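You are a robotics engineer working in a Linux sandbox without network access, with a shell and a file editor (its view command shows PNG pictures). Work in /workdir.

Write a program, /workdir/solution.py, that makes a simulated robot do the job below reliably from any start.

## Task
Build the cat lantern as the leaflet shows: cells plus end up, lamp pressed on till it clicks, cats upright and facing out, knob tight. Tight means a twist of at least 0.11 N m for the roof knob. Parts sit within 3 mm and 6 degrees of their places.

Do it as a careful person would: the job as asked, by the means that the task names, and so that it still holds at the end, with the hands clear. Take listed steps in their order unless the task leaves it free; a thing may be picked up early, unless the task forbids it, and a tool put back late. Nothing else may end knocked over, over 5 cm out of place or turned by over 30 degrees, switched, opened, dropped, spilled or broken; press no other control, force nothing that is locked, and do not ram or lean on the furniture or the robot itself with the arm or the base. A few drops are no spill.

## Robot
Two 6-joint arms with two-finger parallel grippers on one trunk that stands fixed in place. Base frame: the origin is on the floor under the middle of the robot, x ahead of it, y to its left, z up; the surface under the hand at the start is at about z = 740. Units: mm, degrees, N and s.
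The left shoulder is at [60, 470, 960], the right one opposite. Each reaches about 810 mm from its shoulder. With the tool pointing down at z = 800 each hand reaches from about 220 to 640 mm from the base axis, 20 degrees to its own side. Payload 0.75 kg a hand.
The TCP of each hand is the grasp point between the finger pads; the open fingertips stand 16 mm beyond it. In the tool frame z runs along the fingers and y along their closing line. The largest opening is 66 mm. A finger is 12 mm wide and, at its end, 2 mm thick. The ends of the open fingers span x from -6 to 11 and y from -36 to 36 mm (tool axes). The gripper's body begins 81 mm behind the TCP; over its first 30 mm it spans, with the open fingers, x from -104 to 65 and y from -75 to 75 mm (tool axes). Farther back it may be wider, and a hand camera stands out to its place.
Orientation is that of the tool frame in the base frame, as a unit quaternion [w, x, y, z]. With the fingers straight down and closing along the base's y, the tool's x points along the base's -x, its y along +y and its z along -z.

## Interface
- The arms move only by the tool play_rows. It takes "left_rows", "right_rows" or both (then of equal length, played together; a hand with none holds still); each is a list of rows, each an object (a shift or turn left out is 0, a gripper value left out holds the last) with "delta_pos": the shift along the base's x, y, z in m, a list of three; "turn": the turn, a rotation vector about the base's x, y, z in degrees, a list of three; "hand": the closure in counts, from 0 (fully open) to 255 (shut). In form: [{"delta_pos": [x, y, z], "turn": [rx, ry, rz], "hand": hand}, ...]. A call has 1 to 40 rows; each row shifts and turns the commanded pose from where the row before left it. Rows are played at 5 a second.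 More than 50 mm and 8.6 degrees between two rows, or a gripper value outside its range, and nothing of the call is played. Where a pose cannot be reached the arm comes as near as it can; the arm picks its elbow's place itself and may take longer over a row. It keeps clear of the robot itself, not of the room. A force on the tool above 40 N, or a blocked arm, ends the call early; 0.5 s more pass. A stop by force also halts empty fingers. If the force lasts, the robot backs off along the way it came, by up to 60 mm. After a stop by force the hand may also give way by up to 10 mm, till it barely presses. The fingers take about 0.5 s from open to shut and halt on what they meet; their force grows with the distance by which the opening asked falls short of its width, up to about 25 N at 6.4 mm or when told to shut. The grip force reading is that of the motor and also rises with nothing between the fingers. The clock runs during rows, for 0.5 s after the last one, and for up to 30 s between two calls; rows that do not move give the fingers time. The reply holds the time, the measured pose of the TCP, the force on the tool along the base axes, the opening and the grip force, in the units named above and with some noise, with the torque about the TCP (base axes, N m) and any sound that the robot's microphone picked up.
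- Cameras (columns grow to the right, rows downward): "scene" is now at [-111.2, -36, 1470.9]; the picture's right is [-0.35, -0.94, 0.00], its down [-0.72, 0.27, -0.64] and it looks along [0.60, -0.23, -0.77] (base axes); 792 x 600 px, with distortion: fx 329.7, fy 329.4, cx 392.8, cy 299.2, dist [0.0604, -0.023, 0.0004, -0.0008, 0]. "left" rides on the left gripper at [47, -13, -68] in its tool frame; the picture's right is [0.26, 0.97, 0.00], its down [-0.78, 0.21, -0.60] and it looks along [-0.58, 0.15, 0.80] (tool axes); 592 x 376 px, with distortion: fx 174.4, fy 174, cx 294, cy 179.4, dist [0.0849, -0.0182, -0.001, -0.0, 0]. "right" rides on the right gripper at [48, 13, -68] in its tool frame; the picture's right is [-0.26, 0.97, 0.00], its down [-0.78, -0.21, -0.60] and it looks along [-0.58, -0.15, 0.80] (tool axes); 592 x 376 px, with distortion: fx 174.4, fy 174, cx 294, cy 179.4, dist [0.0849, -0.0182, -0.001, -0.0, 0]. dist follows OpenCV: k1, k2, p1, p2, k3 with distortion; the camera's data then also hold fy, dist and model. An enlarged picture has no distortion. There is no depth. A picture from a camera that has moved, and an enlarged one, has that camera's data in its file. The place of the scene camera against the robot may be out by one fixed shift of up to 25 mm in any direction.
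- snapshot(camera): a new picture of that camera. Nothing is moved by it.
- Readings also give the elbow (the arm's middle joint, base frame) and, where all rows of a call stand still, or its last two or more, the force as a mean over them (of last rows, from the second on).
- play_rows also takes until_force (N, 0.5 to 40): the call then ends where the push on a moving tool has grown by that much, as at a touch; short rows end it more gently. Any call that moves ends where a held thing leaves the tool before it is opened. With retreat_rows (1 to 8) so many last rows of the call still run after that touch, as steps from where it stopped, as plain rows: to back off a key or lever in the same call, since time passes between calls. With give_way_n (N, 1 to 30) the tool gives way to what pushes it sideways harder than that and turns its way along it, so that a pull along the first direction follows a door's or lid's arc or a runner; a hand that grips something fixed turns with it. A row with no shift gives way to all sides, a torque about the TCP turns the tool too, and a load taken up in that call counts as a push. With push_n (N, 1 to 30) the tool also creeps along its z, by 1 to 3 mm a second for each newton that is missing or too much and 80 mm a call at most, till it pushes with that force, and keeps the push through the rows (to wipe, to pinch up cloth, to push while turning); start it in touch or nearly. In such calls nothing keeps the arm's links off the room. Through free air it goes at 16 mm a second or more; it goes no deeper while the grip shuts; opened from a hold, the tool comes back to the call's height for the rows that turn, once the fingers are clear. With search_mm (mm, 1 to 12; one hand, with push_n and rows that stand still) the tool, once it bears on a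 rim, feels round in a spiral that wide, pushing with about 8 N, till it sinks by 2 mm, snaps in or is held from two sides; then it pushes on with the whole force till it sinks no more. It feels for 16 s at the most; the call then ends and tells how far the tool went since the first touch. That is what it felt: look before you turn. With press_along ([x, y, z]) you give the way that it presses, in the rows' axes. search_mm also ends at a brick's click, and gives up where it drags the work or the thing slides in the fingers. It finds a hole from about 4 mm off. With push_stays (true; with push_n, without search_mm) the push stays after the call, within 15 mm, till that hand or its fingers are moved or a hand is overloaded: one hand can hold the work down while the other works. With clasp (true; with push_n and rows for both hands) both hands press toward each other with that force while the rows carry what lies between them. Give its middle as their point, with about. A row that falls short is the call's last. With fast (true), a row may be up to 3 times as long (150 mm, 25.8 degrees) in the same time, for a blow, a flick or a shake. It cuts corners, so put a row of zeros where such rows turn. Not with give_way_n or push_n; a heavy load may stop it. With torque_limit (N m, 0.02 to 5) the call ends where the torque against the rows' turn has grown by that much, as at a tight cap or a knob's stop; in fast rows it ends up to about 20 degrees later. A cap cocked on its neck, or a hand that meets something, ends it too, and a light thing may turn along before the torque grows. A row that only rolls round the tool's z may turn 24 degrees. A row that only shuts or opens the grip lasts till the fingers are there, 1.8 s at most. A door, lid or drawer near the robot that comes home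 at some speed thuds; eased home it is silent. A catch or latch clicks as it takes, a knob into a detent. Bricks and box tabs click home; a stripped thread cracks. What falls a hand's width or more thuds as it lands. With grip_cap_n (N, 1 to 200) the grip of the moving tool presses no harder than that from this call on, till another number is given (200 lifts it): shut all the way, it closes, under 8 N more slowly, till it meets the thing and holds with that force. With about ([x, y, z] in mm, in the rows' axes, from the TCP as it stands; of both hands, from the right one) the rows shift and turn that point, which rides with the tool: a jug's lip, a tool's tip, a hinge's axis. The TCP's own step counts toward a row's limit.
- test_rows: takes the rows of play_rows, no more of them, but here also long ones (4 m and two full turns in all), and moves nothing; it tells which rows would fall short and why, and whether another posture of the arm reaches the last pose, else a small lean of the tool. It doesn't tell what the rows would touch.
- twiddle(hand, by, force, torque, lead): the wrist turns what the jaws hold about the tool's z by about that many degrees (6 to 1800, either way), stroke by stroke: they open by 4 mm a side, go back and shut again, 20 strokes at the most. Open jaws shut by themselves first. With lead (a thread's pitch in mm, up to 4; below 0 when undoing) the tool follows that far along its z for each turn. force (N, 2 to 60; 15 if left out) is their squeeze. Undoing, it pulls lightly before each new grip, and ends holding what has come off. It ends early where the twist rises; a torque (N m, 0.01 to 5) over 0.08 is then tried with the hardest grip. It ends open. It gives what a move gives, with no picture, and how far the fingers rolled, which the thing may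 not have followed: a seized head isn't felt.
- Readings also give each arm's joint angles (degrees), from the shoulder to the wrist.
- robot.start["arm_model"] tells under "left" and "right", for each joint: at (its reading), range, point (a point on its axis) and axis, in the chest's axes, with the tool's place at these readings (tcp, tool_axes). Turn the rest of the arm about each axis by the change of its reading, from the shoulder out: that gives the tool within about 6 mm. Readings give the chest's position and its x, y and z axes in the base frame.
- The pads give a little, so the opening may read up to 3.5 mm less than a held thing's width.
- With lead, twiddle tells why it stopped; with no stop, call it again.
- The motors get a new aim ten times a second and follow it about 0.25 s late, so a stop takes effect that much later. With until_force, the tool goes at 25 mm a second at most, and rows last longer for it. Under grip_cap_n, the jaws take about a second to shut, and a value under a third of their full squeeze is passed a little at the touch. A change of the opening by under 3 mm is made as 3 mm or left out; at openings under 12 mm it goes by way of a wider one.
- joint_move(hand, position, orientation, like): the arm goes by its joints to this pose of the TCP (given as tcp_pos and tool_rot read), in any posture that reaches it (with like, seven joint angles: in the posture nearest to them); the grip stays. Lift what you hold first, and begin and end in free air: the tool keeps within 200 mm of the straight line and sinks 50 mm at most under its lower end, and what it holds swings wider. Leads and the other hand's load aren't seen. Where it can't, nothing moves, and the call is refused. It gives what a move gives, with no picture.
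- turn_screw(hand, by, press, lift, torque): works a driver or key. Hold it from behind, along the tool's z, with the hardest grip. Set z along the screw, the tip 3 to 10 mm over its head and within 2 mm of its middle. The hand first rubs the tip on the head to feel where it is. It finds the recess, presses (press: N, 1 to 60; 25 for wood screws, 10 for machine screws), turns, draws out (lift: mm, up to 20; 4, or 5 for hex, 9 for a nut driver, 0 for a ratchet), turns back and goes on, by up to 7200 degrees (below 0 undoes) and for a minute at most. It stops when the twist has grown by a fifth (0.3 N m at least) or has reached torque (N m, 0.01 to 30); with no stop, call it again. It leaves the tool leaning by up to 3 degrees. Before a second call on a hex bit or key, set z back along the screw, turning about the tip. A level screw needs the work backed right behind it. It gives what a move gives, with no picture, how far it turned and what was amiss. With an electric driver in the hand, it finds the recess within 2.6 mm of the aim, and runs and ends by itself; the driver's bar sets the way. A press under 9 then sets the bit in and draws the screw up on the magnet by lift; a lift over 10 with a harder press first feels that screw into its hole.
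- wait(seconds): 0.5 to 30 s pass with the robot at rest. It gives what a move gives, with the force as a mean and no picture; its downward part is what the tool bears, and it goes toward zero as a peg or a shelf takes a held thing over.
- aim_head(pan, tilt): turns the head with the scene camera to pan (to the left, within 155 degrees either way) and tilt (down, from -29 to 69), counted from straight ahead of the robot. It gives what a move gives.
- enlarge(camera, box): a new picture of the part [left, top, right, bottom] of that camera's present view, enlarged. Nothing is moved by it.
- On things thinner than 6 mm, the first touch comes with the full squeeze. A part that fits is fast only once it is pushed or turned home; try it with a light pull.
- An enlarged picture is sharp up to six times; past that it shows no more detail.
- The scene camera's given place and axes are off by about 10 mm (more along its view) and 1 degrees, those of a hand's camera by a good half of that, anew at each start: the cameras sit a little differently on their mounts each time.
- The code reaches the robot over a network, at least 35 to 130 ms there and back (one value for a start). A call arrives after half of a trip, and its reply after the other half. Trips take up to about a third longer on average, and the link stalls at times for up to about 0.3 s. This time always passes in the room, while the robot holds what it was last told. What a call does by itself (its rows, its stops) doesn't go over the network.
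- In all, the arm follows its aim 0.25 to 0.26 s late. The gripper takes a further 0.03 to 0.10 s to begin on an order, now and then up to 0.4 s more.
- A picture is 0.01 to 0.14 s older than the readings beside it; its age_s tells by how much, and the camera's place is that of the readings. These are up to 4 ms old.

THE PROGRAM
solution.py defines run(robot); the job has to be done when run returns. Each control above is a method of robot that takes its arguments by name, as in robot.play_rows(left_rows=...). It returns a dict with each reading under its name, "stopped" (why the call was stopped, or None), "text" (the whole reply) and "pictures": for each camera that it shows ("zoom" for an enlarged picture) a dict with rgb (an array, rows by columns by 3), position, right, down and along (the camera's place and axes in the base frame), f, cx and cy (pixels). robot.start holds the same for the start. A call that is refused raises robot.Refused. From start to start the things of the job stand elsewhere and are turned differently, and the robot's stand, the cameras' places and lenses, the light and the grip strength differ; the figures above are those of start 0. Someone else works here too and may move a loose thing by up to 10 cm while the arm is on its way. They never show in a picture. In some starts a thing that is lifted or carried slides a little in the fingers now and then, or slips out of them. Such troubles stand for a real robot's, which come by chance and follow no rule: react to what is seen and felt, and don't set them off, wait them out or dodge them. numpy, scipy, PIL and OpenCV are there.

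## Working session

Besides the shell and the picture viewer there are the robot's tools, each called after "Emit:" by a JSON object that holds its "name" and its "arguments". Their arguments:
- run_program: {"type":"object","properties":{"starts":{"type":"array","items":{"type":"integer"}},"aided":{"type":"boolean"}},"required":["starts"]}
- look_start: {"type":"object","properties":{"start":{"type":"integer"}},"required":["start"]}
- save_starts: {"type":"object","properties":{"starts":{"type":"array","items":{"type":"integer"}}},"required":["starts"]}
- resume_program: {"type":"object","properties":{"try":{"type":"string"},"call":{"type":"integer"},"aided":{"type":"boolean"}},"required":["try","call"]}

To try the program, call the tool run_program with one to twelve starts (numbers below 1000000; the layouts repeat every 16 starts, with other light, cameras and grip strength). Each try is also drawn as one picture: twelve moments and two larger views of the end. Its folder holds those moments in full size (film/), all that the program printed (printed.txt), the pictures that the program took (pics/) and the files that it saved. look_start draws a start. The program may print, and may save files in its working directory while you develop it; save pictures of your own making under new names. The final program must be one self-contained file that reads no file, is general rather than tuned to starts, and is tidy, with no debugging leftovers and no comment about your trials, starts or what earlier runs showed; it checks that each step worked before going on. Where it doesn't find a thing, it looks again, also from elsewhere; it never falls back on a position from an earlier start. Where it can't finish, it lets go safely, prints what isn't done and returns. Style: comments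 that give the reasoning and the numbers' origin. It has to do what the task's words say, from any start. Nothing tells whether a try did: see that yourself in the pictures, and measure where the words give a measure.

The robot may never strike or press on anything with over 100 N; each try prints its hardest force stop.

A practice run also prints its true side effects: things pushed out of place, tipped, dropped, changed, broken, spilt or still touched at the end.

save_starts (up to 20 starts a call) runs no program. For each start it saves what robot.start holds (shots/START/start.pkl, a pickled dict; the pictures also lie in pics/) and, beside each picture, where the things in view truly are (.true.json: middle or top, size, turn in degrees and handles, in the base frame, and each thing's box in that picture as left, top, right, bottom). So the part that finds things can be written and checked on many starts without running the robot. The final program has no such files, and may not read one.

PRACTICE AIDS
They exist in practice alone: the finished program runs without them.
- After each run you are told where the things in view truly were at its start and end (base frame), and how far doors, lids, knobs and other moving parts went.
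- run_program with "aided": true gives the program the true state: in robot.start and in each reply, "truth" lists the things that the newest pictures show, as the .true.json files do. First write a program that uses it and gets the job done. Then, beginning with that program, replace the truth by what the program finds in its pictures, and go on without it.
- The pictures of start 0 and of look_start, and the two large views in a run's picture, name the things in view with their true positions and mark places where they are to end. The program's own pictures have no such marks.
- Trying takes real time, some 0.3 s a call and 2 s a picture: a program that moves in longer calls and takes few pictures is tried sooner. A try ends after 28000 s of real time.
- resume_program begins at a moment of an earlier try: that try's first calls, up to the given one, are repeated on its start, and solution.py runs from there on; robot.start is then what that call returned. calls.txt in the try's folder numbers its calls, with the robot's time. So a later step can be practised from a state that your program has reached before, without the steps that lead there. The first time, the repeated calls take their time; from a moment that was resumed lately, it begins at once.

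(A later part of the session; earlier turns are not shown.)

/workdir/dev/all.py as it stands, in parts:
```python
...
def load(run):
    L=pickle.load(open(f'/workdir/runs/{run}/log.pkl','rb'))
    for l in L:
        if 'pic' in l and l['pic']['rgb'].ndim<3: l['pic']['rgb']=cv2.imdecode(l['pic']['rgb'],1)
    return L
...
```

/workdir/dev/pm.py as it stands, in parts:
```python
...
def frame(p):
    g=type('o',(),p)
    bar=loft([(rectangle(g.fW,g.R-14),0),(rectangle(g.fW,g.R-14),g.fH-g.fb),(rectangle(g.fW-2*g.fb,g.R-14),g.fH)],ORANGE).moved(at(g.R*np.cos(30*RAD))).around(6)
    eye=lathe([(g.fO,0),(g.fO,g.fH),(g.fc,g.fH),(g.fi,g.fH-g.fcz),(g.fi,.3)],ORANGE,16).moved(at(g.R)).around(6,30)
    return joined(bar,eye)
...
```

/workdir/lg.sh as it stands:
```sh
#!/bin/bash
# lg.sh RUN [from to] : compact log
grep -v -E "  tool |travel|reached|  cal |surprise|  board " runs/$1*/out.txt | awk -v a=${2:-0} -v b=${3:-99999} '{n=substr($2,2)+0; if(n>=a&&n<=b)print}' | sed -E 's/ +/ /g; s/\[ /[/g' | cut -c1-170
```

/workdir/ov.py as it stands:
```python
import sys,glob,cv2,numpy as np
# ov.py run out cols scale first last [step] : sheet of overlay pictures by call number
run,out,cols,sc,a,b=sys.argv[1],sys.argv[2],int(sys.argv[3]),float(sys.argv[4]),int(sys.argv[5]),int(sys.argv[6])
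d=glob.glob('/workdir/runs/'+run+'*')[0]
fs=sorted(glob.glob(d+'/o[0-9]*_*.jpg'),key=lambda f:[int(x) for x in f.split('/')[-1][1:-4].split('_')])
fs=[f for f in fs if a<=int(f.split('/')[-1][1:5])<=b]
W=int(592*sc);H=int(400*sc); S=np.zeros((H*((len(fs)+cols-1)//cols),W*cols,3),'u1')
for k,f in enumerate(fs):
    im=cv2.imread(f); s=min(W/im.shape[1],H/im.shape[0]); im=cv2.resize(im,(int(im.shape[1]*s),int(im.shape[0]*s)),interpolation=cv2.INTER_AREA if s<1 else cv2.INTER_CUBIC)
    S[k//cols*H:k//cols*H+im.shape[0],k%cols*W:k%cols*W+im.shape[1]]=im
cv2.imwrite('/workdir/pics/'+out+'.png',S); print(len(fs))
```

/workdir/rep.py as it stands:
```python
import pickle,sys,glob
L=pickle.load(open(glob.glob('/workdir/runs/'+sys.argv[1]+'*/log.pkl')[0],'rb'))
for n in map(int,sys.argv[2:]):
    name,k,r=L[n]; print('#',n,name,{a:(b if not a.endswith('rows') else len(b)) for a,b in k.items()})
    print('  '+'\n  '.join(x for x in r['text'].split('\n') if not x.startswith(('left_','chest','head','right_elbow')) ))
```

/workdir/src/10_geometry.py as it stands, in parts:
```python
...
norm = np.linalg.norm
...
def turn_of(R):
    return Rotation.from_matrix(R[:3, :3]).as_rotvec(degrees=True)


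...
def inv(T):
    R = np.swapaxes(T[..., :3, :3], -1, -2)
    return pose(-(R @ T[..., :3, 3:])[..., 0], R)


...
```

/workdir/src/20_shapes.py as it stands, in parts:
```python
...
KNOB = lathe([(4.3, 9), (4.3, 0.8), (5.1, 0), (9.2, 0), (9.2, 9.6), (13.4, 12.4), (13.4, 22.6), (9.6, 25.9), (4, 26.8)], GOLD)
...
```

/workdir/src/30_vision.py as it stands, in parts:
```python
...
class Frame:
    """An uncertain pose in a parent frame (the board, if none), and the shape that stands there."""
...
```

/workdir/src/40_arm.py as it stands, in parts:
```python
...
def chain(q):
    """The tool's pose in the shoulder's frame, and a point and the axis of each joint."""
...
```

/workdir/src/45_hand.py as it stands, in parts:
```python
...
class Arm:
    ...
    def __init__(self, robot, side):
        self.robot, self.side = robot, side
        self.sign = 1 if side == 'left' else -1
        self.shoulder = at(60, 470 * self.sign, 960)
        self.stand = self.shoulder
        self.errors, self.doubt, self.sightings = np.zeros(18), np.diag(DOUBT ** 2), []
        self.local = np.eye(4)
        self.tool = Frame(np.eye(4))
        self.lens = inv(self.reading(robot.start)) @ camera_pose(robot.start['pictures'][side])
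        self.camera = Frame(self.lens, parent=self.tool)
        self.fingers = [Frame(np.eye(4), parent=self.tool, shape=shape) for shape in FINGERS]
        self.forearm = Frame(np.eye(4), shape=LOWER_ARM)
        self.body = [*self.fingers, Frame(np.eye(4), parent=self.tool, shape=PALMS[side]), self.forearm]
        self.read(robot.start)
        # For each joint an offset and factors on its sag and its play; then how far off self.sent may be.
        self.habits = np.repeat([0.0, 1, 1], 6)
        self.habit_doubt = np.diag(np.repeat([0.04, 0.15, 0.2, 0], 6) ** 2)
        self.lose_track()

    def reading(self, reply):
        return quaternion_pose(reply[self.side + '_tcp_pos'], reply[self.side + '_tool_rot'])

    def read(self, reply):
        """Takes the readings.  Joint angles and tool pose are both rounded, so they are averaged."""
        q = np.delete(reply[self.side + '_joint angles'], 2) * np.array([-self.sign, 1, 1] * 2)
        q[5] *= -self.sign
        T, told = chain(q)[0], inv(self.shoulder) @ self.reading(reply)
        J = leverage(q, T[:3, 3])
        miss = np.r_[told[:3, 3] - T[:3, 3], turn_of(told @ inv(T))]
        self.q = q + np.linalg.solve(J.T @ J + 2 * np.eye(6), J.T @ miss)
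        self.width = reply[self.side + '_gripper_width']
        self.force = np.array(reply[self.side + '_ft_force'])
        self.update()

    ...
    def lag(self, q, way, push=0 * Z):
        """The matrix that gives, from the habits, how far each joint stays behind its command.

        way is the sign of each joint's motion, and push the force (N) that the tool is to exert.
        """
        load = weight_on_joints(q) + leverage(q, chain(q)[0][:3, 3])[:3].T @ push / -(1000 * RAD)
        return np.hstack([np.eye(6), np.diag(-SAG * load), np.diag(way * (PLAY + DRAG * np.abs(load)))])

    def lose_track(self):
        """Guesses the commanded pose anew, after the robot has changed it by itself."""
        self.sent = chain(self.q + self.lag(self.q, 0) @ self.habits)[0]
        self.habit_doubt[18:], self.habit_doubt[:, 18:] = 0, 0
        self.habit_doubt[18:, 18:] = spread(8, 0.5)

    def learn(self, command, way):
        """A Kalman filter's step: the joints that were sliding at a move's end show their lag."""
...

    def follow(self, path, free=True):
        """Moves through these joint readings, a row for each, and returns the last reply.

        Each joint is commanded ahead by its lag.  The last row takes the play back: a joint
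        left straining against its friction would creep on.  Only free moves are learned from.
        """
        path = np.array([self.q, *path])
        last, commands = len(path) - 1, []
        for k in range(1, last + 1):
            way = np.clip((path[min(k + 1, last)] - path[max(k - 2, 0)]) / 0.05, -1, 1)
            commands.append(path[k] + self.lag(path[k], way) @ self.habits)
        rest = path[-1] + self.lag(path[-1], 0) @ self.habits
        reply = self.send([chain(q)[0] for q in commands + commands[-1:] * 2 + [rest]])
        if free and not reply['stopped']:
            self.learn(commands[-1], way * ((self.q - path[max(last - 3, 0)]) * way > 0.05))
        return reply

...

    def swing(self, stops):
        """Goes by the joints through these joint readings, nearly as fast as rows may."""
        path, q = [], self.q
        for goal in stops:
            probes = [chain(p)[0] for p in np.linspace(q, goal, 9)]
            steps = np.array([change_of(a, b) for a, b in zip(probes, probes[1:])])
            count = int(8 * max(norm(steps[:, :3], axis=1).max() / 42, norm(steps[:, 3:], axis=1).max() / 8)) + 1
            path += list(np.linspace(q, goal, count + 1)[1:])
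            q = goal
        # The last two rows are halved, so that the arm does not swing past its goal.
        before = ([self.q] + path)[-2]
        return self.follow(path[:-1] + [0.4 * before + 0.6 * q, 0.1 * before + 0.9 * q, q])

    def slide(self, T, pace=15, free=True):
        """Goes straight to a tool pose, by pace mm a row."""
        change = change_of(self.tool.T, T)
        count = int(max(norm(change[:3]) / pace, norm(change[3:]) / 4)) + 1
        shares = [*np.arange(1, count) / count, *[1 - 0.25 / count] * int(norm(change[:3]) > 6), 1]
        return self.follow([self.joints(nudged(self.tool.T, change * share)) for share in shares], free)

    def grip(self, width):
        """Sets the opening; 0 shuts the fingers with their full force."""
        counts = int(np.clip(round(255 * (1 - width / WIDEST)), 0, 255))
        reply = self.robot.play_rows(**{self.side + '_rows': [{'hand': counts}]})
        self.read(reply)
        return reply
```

```bash
cd /workdir; ./lg.sh 016_start21 | cut -c1-220
```

```text
 0.0 #0 CHOSE knob [-93.11 -48.93 13.27] right tilt 15.00 [0. -0. 17.5]
 981.0 #6 measure knob [(1.0, 127), (0.74, 38)] [-0.54 -0.47 -0.51 0.01 0.29 0.71]
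 988.4 #10 gripped knob 25.50 [-0.27 0.59 -0.97 0.14 0. 0. ] [0.2 0. 0.4]
 990.4 #11 bring right 0.86 6 inf
 996.4 #16 measure knob [(0.84, 154), (0.57, 69)] [0.34 -0.43 0.41 -0.67 -0.48 0.24]
 999.4 #22 measure knob [(0.86, 153), (0.56, 71), (0.83, 229)] [-0.22 -0.01 -0.13 -0.08 0.53 -0.46]
 999.4 #22 hover [1.86 1.59 1.28] [2.1 2.2 0.3]
1003.6 #23 down 3.00 [2.22 0.36 3.41] [8.7 9.1 7.4]
1003.6 #23 knob at [1.43 0.77 148.01] [8.7 9.1 7.4]
1006.9 #29 measure knob [(0.95, 114), (0.87, 112)] [1.74 -0.09 0.44 0.36 -0.45 -0.67]
1006.9 #29 knob [0.85 -0.39 147.91]
1006.9 #29 UPON right 0.01 0.00
1011.0 #35 measure knob [(0.95, 161), (0.83, 106)] [-0.2 -0.68 0.54 -0.44 0.51 -0.51]
1017.4 #40 measure knob [(0.97, 174), (0.87, 113)] [0.21 -0.03 -0.03 0.01 -0.32 -0.45]
1017.4 #40 KNOB [0.22 -0.03 148.41]
1022.8 #42 centred [-0.15 0.36 -0.09 0.07 0.1 -0.04]
1034.6 #44 roll 280 went 279.2 lag 0.70 tz -0.058 [-0.61 0.62 178.26] [-1.5 -0.3 0.3] 25.50 32.80 None []
1038.8 #46 roll -280 went -278.8 lag -0.81 tz 0.039 [0.7 1.25 177.8 ] [5.2 4.3 -0.7] 38.60 0.10 None []
1038.8 #50 measure knob [(0.88, 193), (0.87, 113)] [0.13 -0.61 -1.38 0.3 0.01 -0. ]
1038.8 #50 KNOB [-0.37 0.17 147.03]
1045.4 #54 centred [-0.55 0.21 1.39 0.04 0.05 -0.15]
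1058.8 #56 roll 280 went 279.3 lag 0.67 tz -0.020 [-0.65 0.71 176.17] [2.9 3.6 -1.3] 25.50 33.00 None []
1062.9 #58 roll -280 went -279.6 lag -0.07 tz -0.039 [-0.24 1.5 176.12] [4.9 6. 1.5] 38.60 0.00 None []
1062.9 #62 measure knob [(0.95, 191), (0.78, 113)] [0.27 -0.49 -0.9 -0.7 -0.52 -0.15]
1062.9 #62 KNOB [-0.93 0.18 146.12]
1065.4 #63 centred [0.01 -0.47 0.29 0.1 0.07 -0.05]
1077.9 #65 roll 280 went 279.0 lag 0.87 tz -0.085 [-0.55 0.98 175.15] [1.6 2. -0.9] 25.50 33.00 None []
1082.2 #67 roll -280 went -279.1 lag -0.31 tz -0.015 [-0.07 0.75 174.61] [6.4 7. 1.2] 37.50 0.10 None []
1082.2 #71 measure knob [(0.94, 194), (0.76, 112)] [0.32 0.14 -1. 0.17 0.2 -0.01]
1082.2 #71 KNOB [-0.98 -0.17 145.13]
1086.2 #73 centred [-0.56 0.11 0.44 0.1 -0.12 -0.34]
1098.3 #75 roll 280 went 279.6 lag 0.57 tz 0.013 [-0.17 0.64 174.8 ] [4.5 3.3 0.3] 25.50 33.10 None []
1102.6 #77 roll -280 went -279.3 lag -0.20 tz 0.028 [-0.27 1.23 174.56] [6. 5.8 0.7] 38.40 0.10 None []
1102.6 #81 measure knob [(0.93, 192), (0.81, 113)] [-0.03 -0.07 -0.87 -0.27 -0.25 0.11]
1102.6 #81 KNOB [-1.03 -0.11 144.26]
1108.0 #84 centred [-0.07 -0.55 0.29 0.21 -0.02 -0.31]
1120.9 #86 roll 280 went 279.3 lag 1.02 tz -0.018 [-1.11 -0.11 173.81] [-4.7 -5. 0.4] 25.50 32.70 None []
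1125.2 #88 roll -280 went -279.6 lag 0.31 tz -0.006 [0.4 0.84 173.04] [6.2 6. 0.8] 38.60 0.10 None []
1125.2 #92 measure knob [(0.9, 199), (0.8, 113)] [-0.22 0. -0.98 -0.11 0.31 -0.15]
1125.2 #92 KNOB [-0.93 0.08 143.28]
1127.9 #93 centred [0.43 -0.52 0.8 0.14 0.12 -0.36]
1139.7 #95 roll 280 went 279.0 lag 1.32 tz -0.040 [-0.75 0.71 172.72] [-3.2 -1.4 0.5] 25.50 32.80 None []
1143.8 #97 roll -280 went -279.0 lag 0.14 tz 0.017 [-0.05 1. 171.56] [5.4 4.6 -0.8] 38.60 0.10 None []
1143.8 #101 measure knob [(0.95, 194), (0.74, 113)] [0.19 -0.18 -1.02 -0.14 -0.14 0.53]
1143.8 #101 KNOB [-1.19 0.01 142.26]
1147.7 #103 centred [-0.18 -0.19 0.65 0.15 -0.01 -0.42]
1160.3 #105 roll 280 went 279.0 lag 1.45 tz -0.078 [-0.4 0.6 171.36] [5.6 5.4 0.1] 25.50 32.80 None []
1164.5 #107 roll -280 went -279.2 lag 0.39 tz -0.048 [-0.08 0.73 170.48] [8.6 7.4 0.4] 38.60 0.10 None []
1164.5 #111 measure knob [(0.93, 198), (0.81, 113)] [0.18 0.21 -0.86 0.17 0.21 -0.48]
1164.5 #111 KNOB [-1.12 -0.24 141.39]
1167.0 #112 centred [-0.4 -0.34 0.24 0.2 -0.01 -0.52]
1177.2 #114 reply play_rows stopped in row 29 (right hand): the torque grew by the amount asked; the commanded pose is now the measured one []
1177.2 #114 roll 280 went 221.2 lag -0.07 tz -0.007 [-0.29 -0.1 172.57] [4.3 4.8 1.5] 25.50 33.00 stopped in row 29 (right hand): the torque grew by the amount asked; the
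1178.8 #115 [-0.18, 0.14, -0.01]
1182.4 #117 roll -221.04 went -221.3 lag 0.06 tz -0.041 [-0.36 0.13 168.98] [5.8 5.1 -2. ] 37.50 0.10 None []
1182.4 #121 measure knob [(0.93, 194), (0.76, 113)] [-0.02 0.22 -0.63 -0.16 0.18 0.27]
1182.4 #121 KNOB [-0.93 -0.34 140.76]
1186.0 #123 roll 2 went 1.7 lag 0.70 tz 0.014 [-0.91 -0.42 167.54] [7.1 6.8 1.1] 37.50 0.00 None []
1186.8 #124 roll 2 went 1.8 lag 0.90 tz -0.020 [-0.93 -0.43 167.54] [4.8 4.8 -0.4] 37.50 0.00 None []
1187.6 #125 roll 2 went 2.2 lag 0.70 tz -0.011 [-1.02 -0.52 167.54] [5.1 4.6 -0.8] 37.50 0.10 None []
1189.6 #126 cap 4 26.30 5.60
1190.4 #127 roll 1 went 0.6 lag 1.01 tz -0.065 [-1.11 -0.69 167.55] [3.5 3.2 0.4] 26.30 5.50 None []
1191.1 #128 roll 1 went 1.0 lag 1.00 tz -0.094 [-1.11 -0.61 167.54] [2.2 2.6 0.8] 26.30 5.80 None []
1191.9 #129 roll 1 went 1.0 lag 0.96 tz -0.063 [-1.1 -0.61 167.64] [4. 3.6 1. ] 26.30 5.90 None []
1192.7 #130 roll 1 went 1.0 lag 0.98 tz -0.093 [-1.1 -0.6 167.74] [3. 3.2 1.5] 26.30 5.80 None []
1193.5 #131 roll 1 went 0.9 lag 1.08 tz -0.125 [-1.1 -0.61 167.74] [4.3 2.8 0.7] 26.30 6.20 None []
1194.3 #132 roll 1 went 0.9 lag 1.20 tz -0.114 [-1.11 -0.6 167.73] [3.2 2.9 0.5] 26.30 6.40 None []
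1195.1 #133 roll 1 went 0.8 lag 1.37 tz -0.085 [-1.12 -0.54 167.64] [8.9 7.4 3.1] 26.30 5.50 None []
1195.8 #134 roll 1 went 1.3 lag 1.10 tz -0.097 [-1.34 -0.74 167.63] [-0.4 0.3 -0.2] 26.30 6.00 None []
1197.2 #135 roll 8 went 7.8 lag 1.26 tz -0.113 [-1.23 -0.64 167.65] [3.7 2.4 -0.1] 26.30 5.90 None []
1198.6 #136 roll 8 went 8.2 lag 1.09 tz -0.082 [-1.43 -0.44 167.65] [2.7 3. -0.4] 26.30 5.60 None []
1200.0 #137 roll 8 went 7.8 lag 1.28 tz -0.099 [-1.63 -0.24 167.74] [-1. -1.8 0.2] 26.30 5.90 None []
1201.4 #138 roll 8 went 8.3 lag 0.99 tz -0.064 [-1.53 -0.15 167.84] [-1.9 -1.5 1. ] 26.30 6.10 None []
1202.3 #139 opened
1204.3 #140 cap 8 26.00 8.00
1205.1 #141 roll 1 went 0.7 lag 0.46 tz -0.035 [-1.93 -1.34 168.33] [-0.3 0.9 -0.7] 26.00 8.80 None []
1205.9 #142 roll 1 went 0.8 lag 0.67 tz -0.093 [-1.84 -1.35 168.42] [-0.2 -0.3 -0.6] 26.00 8.20 None []
1206.7 #143 roll 1 went 0.6 lag 1.08 tz -0.143 [-1.84 -1.35 168.42] [0.1 -0.1 -0.3] 26.00 7.90 None []
1207.5 #144 roll 1 went 0.9 lag 1.18 tz -0.101 [-1.85 -1.25 168.42] [0.2 0.6 0.2] 26.00 8.50 None []
1208.3 #145 roll 1 went 1.1 lag 1.11 tz -0.139 [-1.76 -1.25 168.51] [-2.7 -3.1 -0.1] 26.00 8.60 None []
1209.0 #146 roll 1 went 1.1 lag 1.06 tz -0.170 [-1.85 -1.04 168.52] [-0.1 -0.2 -0.2] 26.00 7.90 None []
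1209.8 #147 roll 1 went 0.9 lag 1.20 tz -0.161 [-1.86 -1.04 168.52] [-0.6 -0.8 -0.4] 26.00 7.70 None []
1210.6 #148 roll 1 went 0.9 lag 1.30 tz -0.125 [-1.56 -0.66 168.52] [3.5 2.8 1.6] 26.00 7.90 None []
1212.2 #149 roll 8 went 8.6 lag 0.70 tz -0.080 [-1.35 -0.55 168.42] [2.2 1.4 -1. ] 26.30 8.30 None []
1213.6 #150 roll 8 went 7.5 lag 1.20 tz -0.125 [-1.15 -0.46 168.4 ] [6.3 5.9 3.5] 26.30 8.00 None []
1215.0 #151 roll 8 went 8.3 lag 0.87 tz -0.097 [-1.42 -0.56 168.4 ] [3.6 3.9 1.9] 26.30 9.00 None []
1216.4 #152 roll 8 went 8.1 lag 0.78 tz -0.097 [-1.23 -0.39 168.28] [5.7 5.1 3.1] 26.30 8.50 None []
1217.4 #153 opened
1219.2 #154 cap 14 26.00 12.10
1219.9 #155 roll 1 went 0.7 lag 0.28 tz -0.037 [-2.14 -1.17 168.4 ] [-2.2 -1. -0.6] 26.00 13.10 None []
1220.7 #156 roll 1 went 0.9 lag 0.38 tz -0.066 [-2.04 -1.16 168.4 ] [-2. -1.7 0.6] 26.00 12.70 None []
1221.5 #157 roll 1 went 0.4 lag 0.98 tz -0.138 [-1.84 -1.06 168.51] [1.1 0.9 1.2] 26.00 12.60 None []
1222.3 #158 roll 1 went 0.4 lag 1.58 tz -0.229 [-1.85 -1.07 168.5 ] [1. -0.7 0.2] 26.00 12.80 None []
1223.1 #159 roll 1 went 1.1 lag 1.49 tz -0.247 [-1.85 -1.07 168.51] [-1.3 -0.1 0.3] 26.00 12.10 None []
1223.8 #160 roll 1 went 0.9 lag 1.57 tz -0.227 [-1.84 -1.07 168.51] [1.2 0.4 0.1] 26.00 12.00 None []
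1224.6 #161 roll 1 went 1.0 lag 1.58 tz -0.188 [-1.74 -1.06 168.49] [-0.2 -0.6 0.2] 26.00 13.00 None []
1225.4 #162 roll 1 went 0.9 lag 1.70 tz -0.228 [-1.73 -1.05 168.5 ] [0. -1.4 0.5] 26.00 12.70 None []
1226.8 #163 roll 8 went 8.6 lag 1.09 tz -0.125 [-1.86 -0.86 168.49] [2.7 1.5 1.6] 25.80 11.70 None []
1228.2 #164 roll 8 went 7.6 lag 1.47 tz -0.175 [-1.75 -0.86 168.59] [-2. -1.8 -0.7] 26.00 12.20 None []
1229.6 #165 roll 8 went 8.1 lag 1.39 tz -0.184 [-2.06 -1.25 168.61] [-0.4 -0.8 -0.3] 26.00 12.20 None []
1231.0 #166 roll 8 went 8.2 lag 1.17 tz -0.183 [-1.96 -1.15 168.61] [-1.4 -1. 0.2] 26.00 12.20 None []
1231.9 #167 opened
1233.3 #168 cap 200 25.50 33.00
1234.1 #169 roll 1 went 0.8 lag 0.10 tz -0.037 [-1.38 -1.65 168.92] [-1.9 -2.1 -0.6] 25.50 33.60 None []
1234.9 #170 roll 1 went 0.6 lag 0.49 tz -0.049 [-1.29 -1.56 168.93] [-1.9 -1.7 -0.7] 25.50 33.10 None []
1235.7 #171 roll 1 went 0.7 lag 0.79 tz -0.148 [-1.19 -1.67 168.92] [-2.5 -3. -0.1] 25.50 33.00 None []
1236.5 #172 roll 1 went 0.3 lag 1.47 tz -0.293 [-1.39 -1.68 169.03] [-5.8 -6.2 0.3] 25.50 33.10 None []
1237.2 #173 roll 1 went 0.5 lag 1.97 tz -0.308 [-1.5 -1.48 169.02] [1.3 0.4 0.4] 25.50 32.80 None []
1238.0 #174 roll 1 went 0.5 lag 2.51 tz -0.416 [-1.7 -1.3 169.01] [0.4 -1.1 0.7] 25.50 33.10 None []
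1238.9 #175 roll 1 went 0.4 lag 3.11 tz -0.524 [-2.38 -1.64 169.2 ] [-4.4 -6. 0. ] 25.50 33.00 None []
1239.7 #176 roll 1 went 0.8 lag 3.29 tz -0.631 [-2.57 -1.46 169.3 ] [-7.8 -8.7 0.5] 25.50 33.10 None []
1241.3 #177 roll 8 went 9.4 lag 1.86 tz -0.346 [-2.7 -0.86 169.42] [-3.8 -3.9 0.4] 25.50 33.60 None []
1242.7 #178 roll 8 went 7.0 lag 2.89 tz -0.526 [-2.97 -0.84 169.39] [-4.2 -4.9 0.6] 25.50 32.70 None []
1244.0 #179 roll 8 went 8.6 lag 2.31 tz -0.431 [-2.98 -0.35 169.5 ] [-7.9 -7. 0.6] 25.50 33.00 None []
1245.4 #180 roll 8 went 7.9 lag 2.39 tz -0.464 [-3.49 -0.46 169.72] [-3.6 -4.5 -0.3] 25.50 33.30 None []
1246.4 #181 opened
1247.2 #182 roll 2 went 1.9 lag -0.15 tz -0.055 [-3.19 -0.37 169.82] [-3.6 -2.3 -0.9] 38.60 0.20 None []
1247.2 #186 measure knob [(0.94, 194), (0.81, 52)] [-0.35 0.42 -0.63 0.32 0.39 -0.33]
1247.2 #186 KNOB [-0.4 -0.25 140.12]
1255.2 #188 END real 1009 cpu 15
```

```bash
cd /workdir
cat > dev/e2.py <<'E'
from all import *
R=[]
for run in sys.argv[1:]:
  for d in glob.glob('/workdir/runs/'+run+'*'):
    L=pickle.load(open(d+'/log.pkl','rb'))
    for line in open(d+'/out.txt'):
        m=re.match(r'\s*\S+ #(\d+)\s+(reached (\d+)|hover) \[([^\]]*)\]',line)
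        if not m: continue
        n=int(m[1])
        while L[n][0]!='play_rows': n-=1
        s=list(L[n][1])[0].split('_')[0]; q=L[n][2][s+'_joint angles']; e=np.array(m[4].split(),float)[:3]
        R.append((m[2]=='hover',q[3],q[1],*e))
R=np.array(R)
for h in (0,1):
    for lo,hi in ((0,25),(25,30),(30,35),(35,40),(40,50),(50,60),(60,80),(80,180)):
        r=R[(R[:,0]==h)&(R[:,1]>=lo)&(R[:,1]<hi)]
        if len(r): print('hover' if h else 'reach',lo,hi,len(r),'rms',np.sqrt((r[:,3:]**2).mean(0)),'mean',r[:,3:].mean(0),'med|e|',np.median(norm(r[:,3:],axis=1)).round(2))
E
cd dev; python e2.py 013; cd ..; ./lg.sh 013_start23 818 840; python ov.py 013_start23 a 3 0.7 825 840
```

```text
reach 25 30 2 rms [3.31 0.94 3.54] mean [ 3.18  0.93 -3.42] med|e| 4.76
reach 30 35 4 rms [3.08 0.58 7.54] mean [-1.75  0.13 -1.05] med|e| 5.75
reach 35 40 26 rms [1.76 0.89 5.71] mean [-0.13 -0.42 -1.91] med|e| 2.8
reach 40 50 59 rms [1.53 0.75 8.54] mean [ 0.05  0.04 -4.79] med|e| 2.92
reach 50 60 38 rms [0.76 0.84 8.9 ] mean [ 0.24  0.13 -5.85] med|e| 2.16
reach 60 80 29 rms [1.   0.82 7.98] mean [-0.41  0.2  -4.32] med|e| 1.89
reach 80 180 68 rms [0.67 0.83 8.94] mean [-0.1   0.01 -5.7 ] med|e| 1.91
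hover 0 25 17 rms [1.39 0.86 7.74] mean [-0.65 -0.3  -1.18] med|e| 7.93
hover 30 35 1 rms [0.64 0.55 3.49] mean [ 0.64  0.55 -3.49] med|e| 3.59
hover 35 40 3 rms [1.18 1.43 1.36] mean [ 0.01 -0.83  0.34] med|e| 1.83
hover 40 50 6 rms [0.69 1.53 2.45] mean [-0.32  1.1   0.05] med|e| 2.24
hover 50 60 11 rms [1.24 1.15 1.56] mean [-0.73  0.26  0.19] med|e| 2.1
hover 60 80 15 rms [4.8  1.47 1.09] mean [-1.64  0.09  0.23] med|e| 1.55
hover 80 180 96 rms [1.44 0.96 0.97] mean [ 0.37 -0.   -0.24] med|e| 1.55
 969.9 #818 bring right 4.21 16 inf
 976.0 #823 measure panel [(0.99, 208), (0.88, 155)] [0.05 -2.46 -1.49 -2.76 0.18 -0.39]
 979.0 #829 measure panel [(0.99, 207), (0.86, 155), (0.99, 192)] [0.05 -0.07 0.41 0.03 0.05 0. ]
 979.0 #829 hover [-1.44 -2.4 -1.5 ] [16.8 10.4 1.6]
 983.8 #830 down 63.50 [-1.33 -1.32 -1.86] [-6.6 -3.5 -4.1]
 985.7 #831 down 50.33 [-1.5 -1.27 -1.85] [-3.1 -1.1 -3.1]
 987.9 #832 down 32.67 [-2.3 -1.99 -2.83] [-1.1 -0.2 -2.9]
 990.0 #833 down 15.00 [-1.48 -1.2 -1.2 ] [-9.9 -4.6 -2.6]
 992.8 #835 reply play_rows stopped in row 8 (right hand): the force on the tool passed its limit at 40 N (the readings are from after the stop); the commanded pose is no
 992.8 #839 measure panel [(0.94, 189), (0.96, 55)] [1.44 0.7 -5.64 -0.48 -1.22 -0.48]
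 992.8 #839 SEATED panel [1.48 0.66 -0.31 -0.49 -1.22 -0.94]
 992.8 #839 CHOSE top frame [66. -170. 13.] right tilt 0.00 [23.38 -40.5 5.5 ]
5
```

```bash
cd /workdir && python rep.py 013_start23 833 834 835; grep -n "#83[0-6] " runs/013_start23/out.txt | cut -c1-330; grep surprise runs/013_start2[13]/out.txt | cut -c20-150 | head -20
```

```text
# 833 play_rows {'right_rows': 8}
  t: 990.0
  right_tcp_pos: [479.7, -257.9, 854.4]
  right_tool_rot: [-0.266, -0.24, 0.932, -0.058]
  right_ft_force: [-9.9, -4.6, -2.6]
  right_torque: [0.23, -0.26, 0.0]
  right_gripper_width: 1.8
  right_finger_force: 33.0
  right_joint angles: [26.8, 55.2, 0.0, 45.8, 0.1, 110.5, -2.1]
  right joints allow a turn about the tool's z of: [170.0, -170.0]
# 834 play_rows {'right_rows': 1}
  t: 990.8
  right_tcp_pos: [479.6, -258.0, 851.7]
  right_tool_rot: [-0.265, -0.24, 0.932, -0.058]
  right_ft_force: [20.4, 9.7, -2.3]
  right_mean force: [10.61, 5.63, -1.99]
  right_torque: [-0.17, 0.38, -0.01]
  right_gripper_width: 14.8
  right_finger_force: 0.1
  right_joint angles: [26.8, 55.3, 0.0, 46.2, 0.1, 110.0, -2.1]
  right joints allow a turn about the tool's z of: [170.0, -170.0]
# 835 play_rows {'right_rows': 9}
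  t: 992.8
  right_tcp_pos: [506.8, -244.8, 870.8]
  right_tool_rot: [-0.243, -0.242, 0.938, -0.055]
  right_ft_force: [18.8, 9.3, -1.5]
  right_torque: [-0.16, 0.25, 0.02]
  right_gripper_width: 14.8
  right_finger_force: 0.0
  right_joint angles: [26.8, 64.7, 0.0, 23.2, -0.3, 121.0, -2.3]
  right joints allow a turn about the tool's z of: [170.0, -170.0]
  stops so far: 1, the hardest at 40 N
  stopped in row 8 (right hand): the force on the tool passed its limit at 40 N (the readings are from after the stop); the commanded pose is now the measured one
650: 983.8 #830   down 63.50 [-1.33 -1.32 -1.86] [-6.6 -3.5 -4.1]
651: 985.7 #831   down 50.33 [-1.5  -1.27 -1.85] [-3.1 -1.1 -3.1]
652: 987.9 #832   down 32.67 [-2.3  -1.99 -2.83] [-1.1 -0.2 -2.9]
653: 990.0 #833   down 15.00 [-1.48 -1.2  -1.2 ] [-9.9 -4.6 -2.6]
654: 992.8 #835    reply play_rows stopped in row 8 (right hand): the force on the tool passed its limit at 40 N (the readings are from after the stop); the commanded pose is now the measured one []
t.txt:  48.1 #18    surprise left 32.45 [-0.09 -0.33  0.87  4.33] [0 1 1 0 1 1]
t.txt: 729.1 #597    surprise right 17.53 [-0.03 -0.28 -0.1   0.43  0.18 -0.38] [1 1 1 1 1 1]
t.txt: 740.8 #611    surprise right 21.48 [-0.13  0.46  0.08  0.01 -0.52] [1 1 1 0 1 1]
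t.txt: 979.0 #824    surprise right 18.10 [ 0.18  0.71 -1.78 -0.01  0.92 -0.19] [1 1 1 1 1 1]
```

View /workdir/pics/a.png

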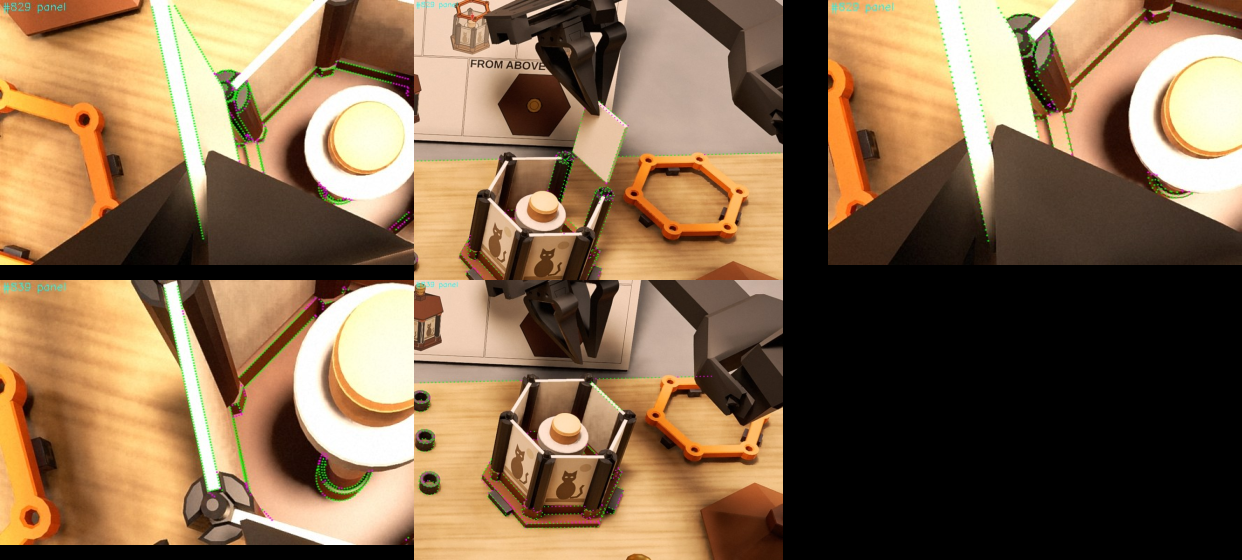

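```bash
cd /workdir && mkdir -p old && cp -r src old/src_013 && python - <<'E'
import re
def sub(path,a,b):
    s=open(path).read(); assert s.count(a)==1,(path,a,s.count(a)); open(path,'w').write(s.replace(a,b))
p='src/45_hand.py'
s=open(p).read()
i=s.index("    def follow(self"); j=s.index("    def swing(self")
s=s[:i]+'''    def follow(self, path, free=True, push=0, **stops):
        """Moves through these joint readings, a row for each, and returns the last reply.

        Each joint is commanded ahead by its lag, and by its share of a downward push (N): a
        command that merely lay deeper would shove sideways too, as the joints are not equally
        stiff.  The last row takes push and play back, or the joints would creep on.  Only free
        moves are learned from.
        """
        path = np.array([self.q, *path])
        last, commands = len(path) - 1, []
        forces = np.minimum(np.arange(last + 1) / min(last, 3), 1)[:, None] * -Z * push
        aims = np.array([q + (self.lag(q, 0, f) - self.lag(q, 0)) @ self.habits for q, f in zip(path, forces)])
        for k in range(1, last + 1):
            way = np.clip((aims[min(k + 1, last)] - aims[max(k - 3, 0)]) / 0.05, -1, 1)
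            commands.append(path[k] + self.lag(path[k], way, forces[k]) @ self.habits)
        rest = path[-1] + self.lag(path[-1], 0) @ self.habits
        reply = self.send([chain(q)[0] for q in commands + commands[-1:] * 2 + [rest]], **stops)
        if free and not reply['stopped']:
            self.learn(commands[-1], way * ((self.q - path[max(last - 3, 0)]) * way > 0.05))
        return reply

    def send(self, poses, **stops):
        """Plays rows that take the commanded pose through these poses of the shoulder's frame."""
        rows = []
        for T in poses:
            shift, swing = T[:3, 3] - self.sent[:3, 3], turn_of(T @ inv(self.sent))
            count = int(max(norm(shift) / 49, norm(swing) / 8.5)) + 1
            rows += [{'delta_pos': (shift / count / 1000).tolist(), 'turn': (swing / count).tolist()}] * count
            self.sent = T
        for start in range(0, len(rows), 40):
            reply = self.robot.play_rows(**{self.side + '_rows': rows[start:start + 40]}, **stops)
            self.read(reply)
            if reply['stopped']:
                self.lose_track()
                break
        return reply

'''+s[j:]
s=s.replace("def slide(self, T, pace=15, free=True):","def slide(self, T, pace=15, free=True, push=0):").replace("for share in shares], free)","for share in shares], free, push)")
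s=s.replace('''    def grip(self, width):
        """Sets the opening; 0 shuts the fingers with their full force."""''','''    def grip(self, width, most=200):
        """Sets the opening; 0 shuts the fingers, with their full force or with so many newtons at most."""''')
s=s.replace("""        reply = self.robot.play_rows(**{self.side + '_rows': [{'hand': counts}]})
        self.read(reply)
        return reply""","""        cap, self.cap = {'grip_cap_n': most} if most != self.cap else {}, most
        self.read(self.robot.play_rows(**{self.side + '_rows': [{'hand': counts}]}, **cap))""")
s=s.replace("""        self.force = np.array(reply[self.side + '_ft_force'])
""","""        self.twist = -np.dot(reply[self.side + '_torque'], self.reading(reply)[:3, 2])
        self.sounds += [reply['heard']] if reply.get('heard') else []
        #dbg self.force = np.array(reply[self.side + '_ft_force'])
""")
s=s.replace("""        self.local = np.eye(4)
        self.tool = Frame(np.eye(4))""","""        self.local = np.eye(4)
        self.cap, self.sounds, self.shunned = 200, [], []
        self.tool = Frame(np.eye(4))""")
open(p,'w').write(s)
E
python rep.py 013_start21 202; python - <<'E'
import pickle
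L=pickle.load(open('/workdir/runs/013_start21/log.pkl','rb')); print({k:v for k,v in L[202][2].items() if k not in('text','pictures') and 'left' not in k})
import collections,glob
for f in glob.glob('/workdir/runs/013*/log.pkl'):
    L=pickle.load(open(f,'rb')); print(f,[(i,l[2]['heard']) for i,l in enumerate(L) if 'heard' in l[2]])
E
```

```text
# 202 play_rows {'right_rows': 6}
  t: 308.7
  right_tcp_pos: [389.6, -177.7, 837.4]
  right_tool_rot: [0.009, -0.37, 0.929, -0.007]
  right_ft_force: [0.9, 1.7, 22.7]
  right_mean force: [-0.53, -0.2, 24.44]
  right_torque: [0.0, -0.04, 0.05]
  right_gripper_width: 28.3
  right_finger_force: 0.2
  right_joint angles: [42.1, 26.5, 0.0, 96.7, -1.4, 56.0, -0.5]
  right joints allow a turn about the tool's z of: [170.0, -170.0]
  heard: snap
{'stopped': None, 't': 308.7, 'right_tcp_pos': [389.6, -177.7, 837.4], 'right_tool_rot': [0.009, -0.37, 0.929, -0.007], 'right_ft_force': [0.9, 1.7, 22.7], 'right_mean force': [-0.53, -0.2, 24.44], 'right_torque': [0.0, -0.04, 0.05], 'right_gripper_width': 28.3, 'right_finger_force': 0.2, 'right_joint angles': [42.1, 26.5, 0.0, 96.7, -1.4, 56.0, -0.5], 'right_elbow': [199.1, -343.9, 1201.9], "right joints allow a turn about the tool's z of": [170.0, -170.0], 'chest position': [-0.1, 0.1, 960.0], 'chest axes': [[1.0, 0.0, 0.0002], [0.0, 1.0, -0.0002], [-0.0002, 0.0002, 1.0]], 'head pan, tilt': [0.0, 50.0], 'heard': 'snap'}
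/workdir/runs/013_start26/log.pkl []
/workdir/runs/013_start23/log.pkl [(282, 'snap')]
/workdir/runs/013_start21/log.pkl [(202, 'snap')]
/workdir/runs/013_start24/log.pkl [(252, 'snap')]
```

```bash
cd /workdir && wc -l src/*
```

```text
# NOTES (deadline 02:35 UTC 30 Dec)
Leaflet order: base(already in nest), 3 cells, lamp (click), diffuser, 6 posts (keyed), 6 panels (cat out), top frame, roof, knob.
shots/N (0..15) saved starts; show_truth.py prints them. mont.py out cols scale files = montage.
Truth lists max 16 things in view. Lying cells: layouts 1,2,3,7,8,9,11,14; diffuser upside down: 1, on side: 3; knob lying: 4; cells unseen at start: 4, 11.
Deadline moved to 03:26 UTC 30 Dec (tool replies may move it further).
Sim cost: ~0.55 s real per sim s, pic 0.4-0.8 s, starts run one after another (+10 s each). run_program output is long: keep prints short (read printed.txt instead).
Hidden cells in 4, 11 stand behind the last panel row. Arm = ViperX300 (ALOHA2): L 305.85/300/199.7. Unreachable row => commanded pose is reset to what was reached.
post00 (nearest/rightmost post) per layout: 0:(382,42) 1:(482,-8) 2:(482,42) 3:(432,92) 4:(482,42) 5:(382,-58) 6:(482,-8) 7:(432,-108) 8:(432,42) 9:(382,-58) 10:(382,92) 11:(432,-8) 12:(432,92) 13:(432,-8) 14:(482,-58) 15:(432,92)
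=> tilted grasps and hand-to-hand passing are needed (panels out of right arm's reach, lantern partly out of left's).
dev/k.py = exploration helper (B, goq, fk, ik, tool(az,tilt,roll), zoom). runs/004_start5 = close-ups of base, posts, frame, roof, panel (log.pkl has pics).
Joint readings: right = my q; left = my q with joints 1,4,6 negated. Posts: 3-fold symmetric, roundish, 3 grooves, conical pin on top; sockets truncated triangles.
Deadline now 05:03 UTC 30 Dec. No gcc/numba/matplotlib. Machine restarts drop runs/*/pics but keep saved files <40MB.
Plan: src/*.py concatenated by build.py into solution.py. World frame = lantern base centre on board top. Model-based edge fitting (meshes), online arm calibration.
  158 src/10_geometry.py
   66 src/20_shapes.py
   25 src/25_gripper.py
  274 src/30_vision.py
   64 src/35_plan_view.py
   63 src/40_arm.py
  217 src/45_hand.py
   63 src/50_room.py
   75 src/52_parts.py
  178 src/55_finding.py
  304 src/60_bench.py
  182 src/65_planning.py
  265 src/70_building.py
 1934 total
```

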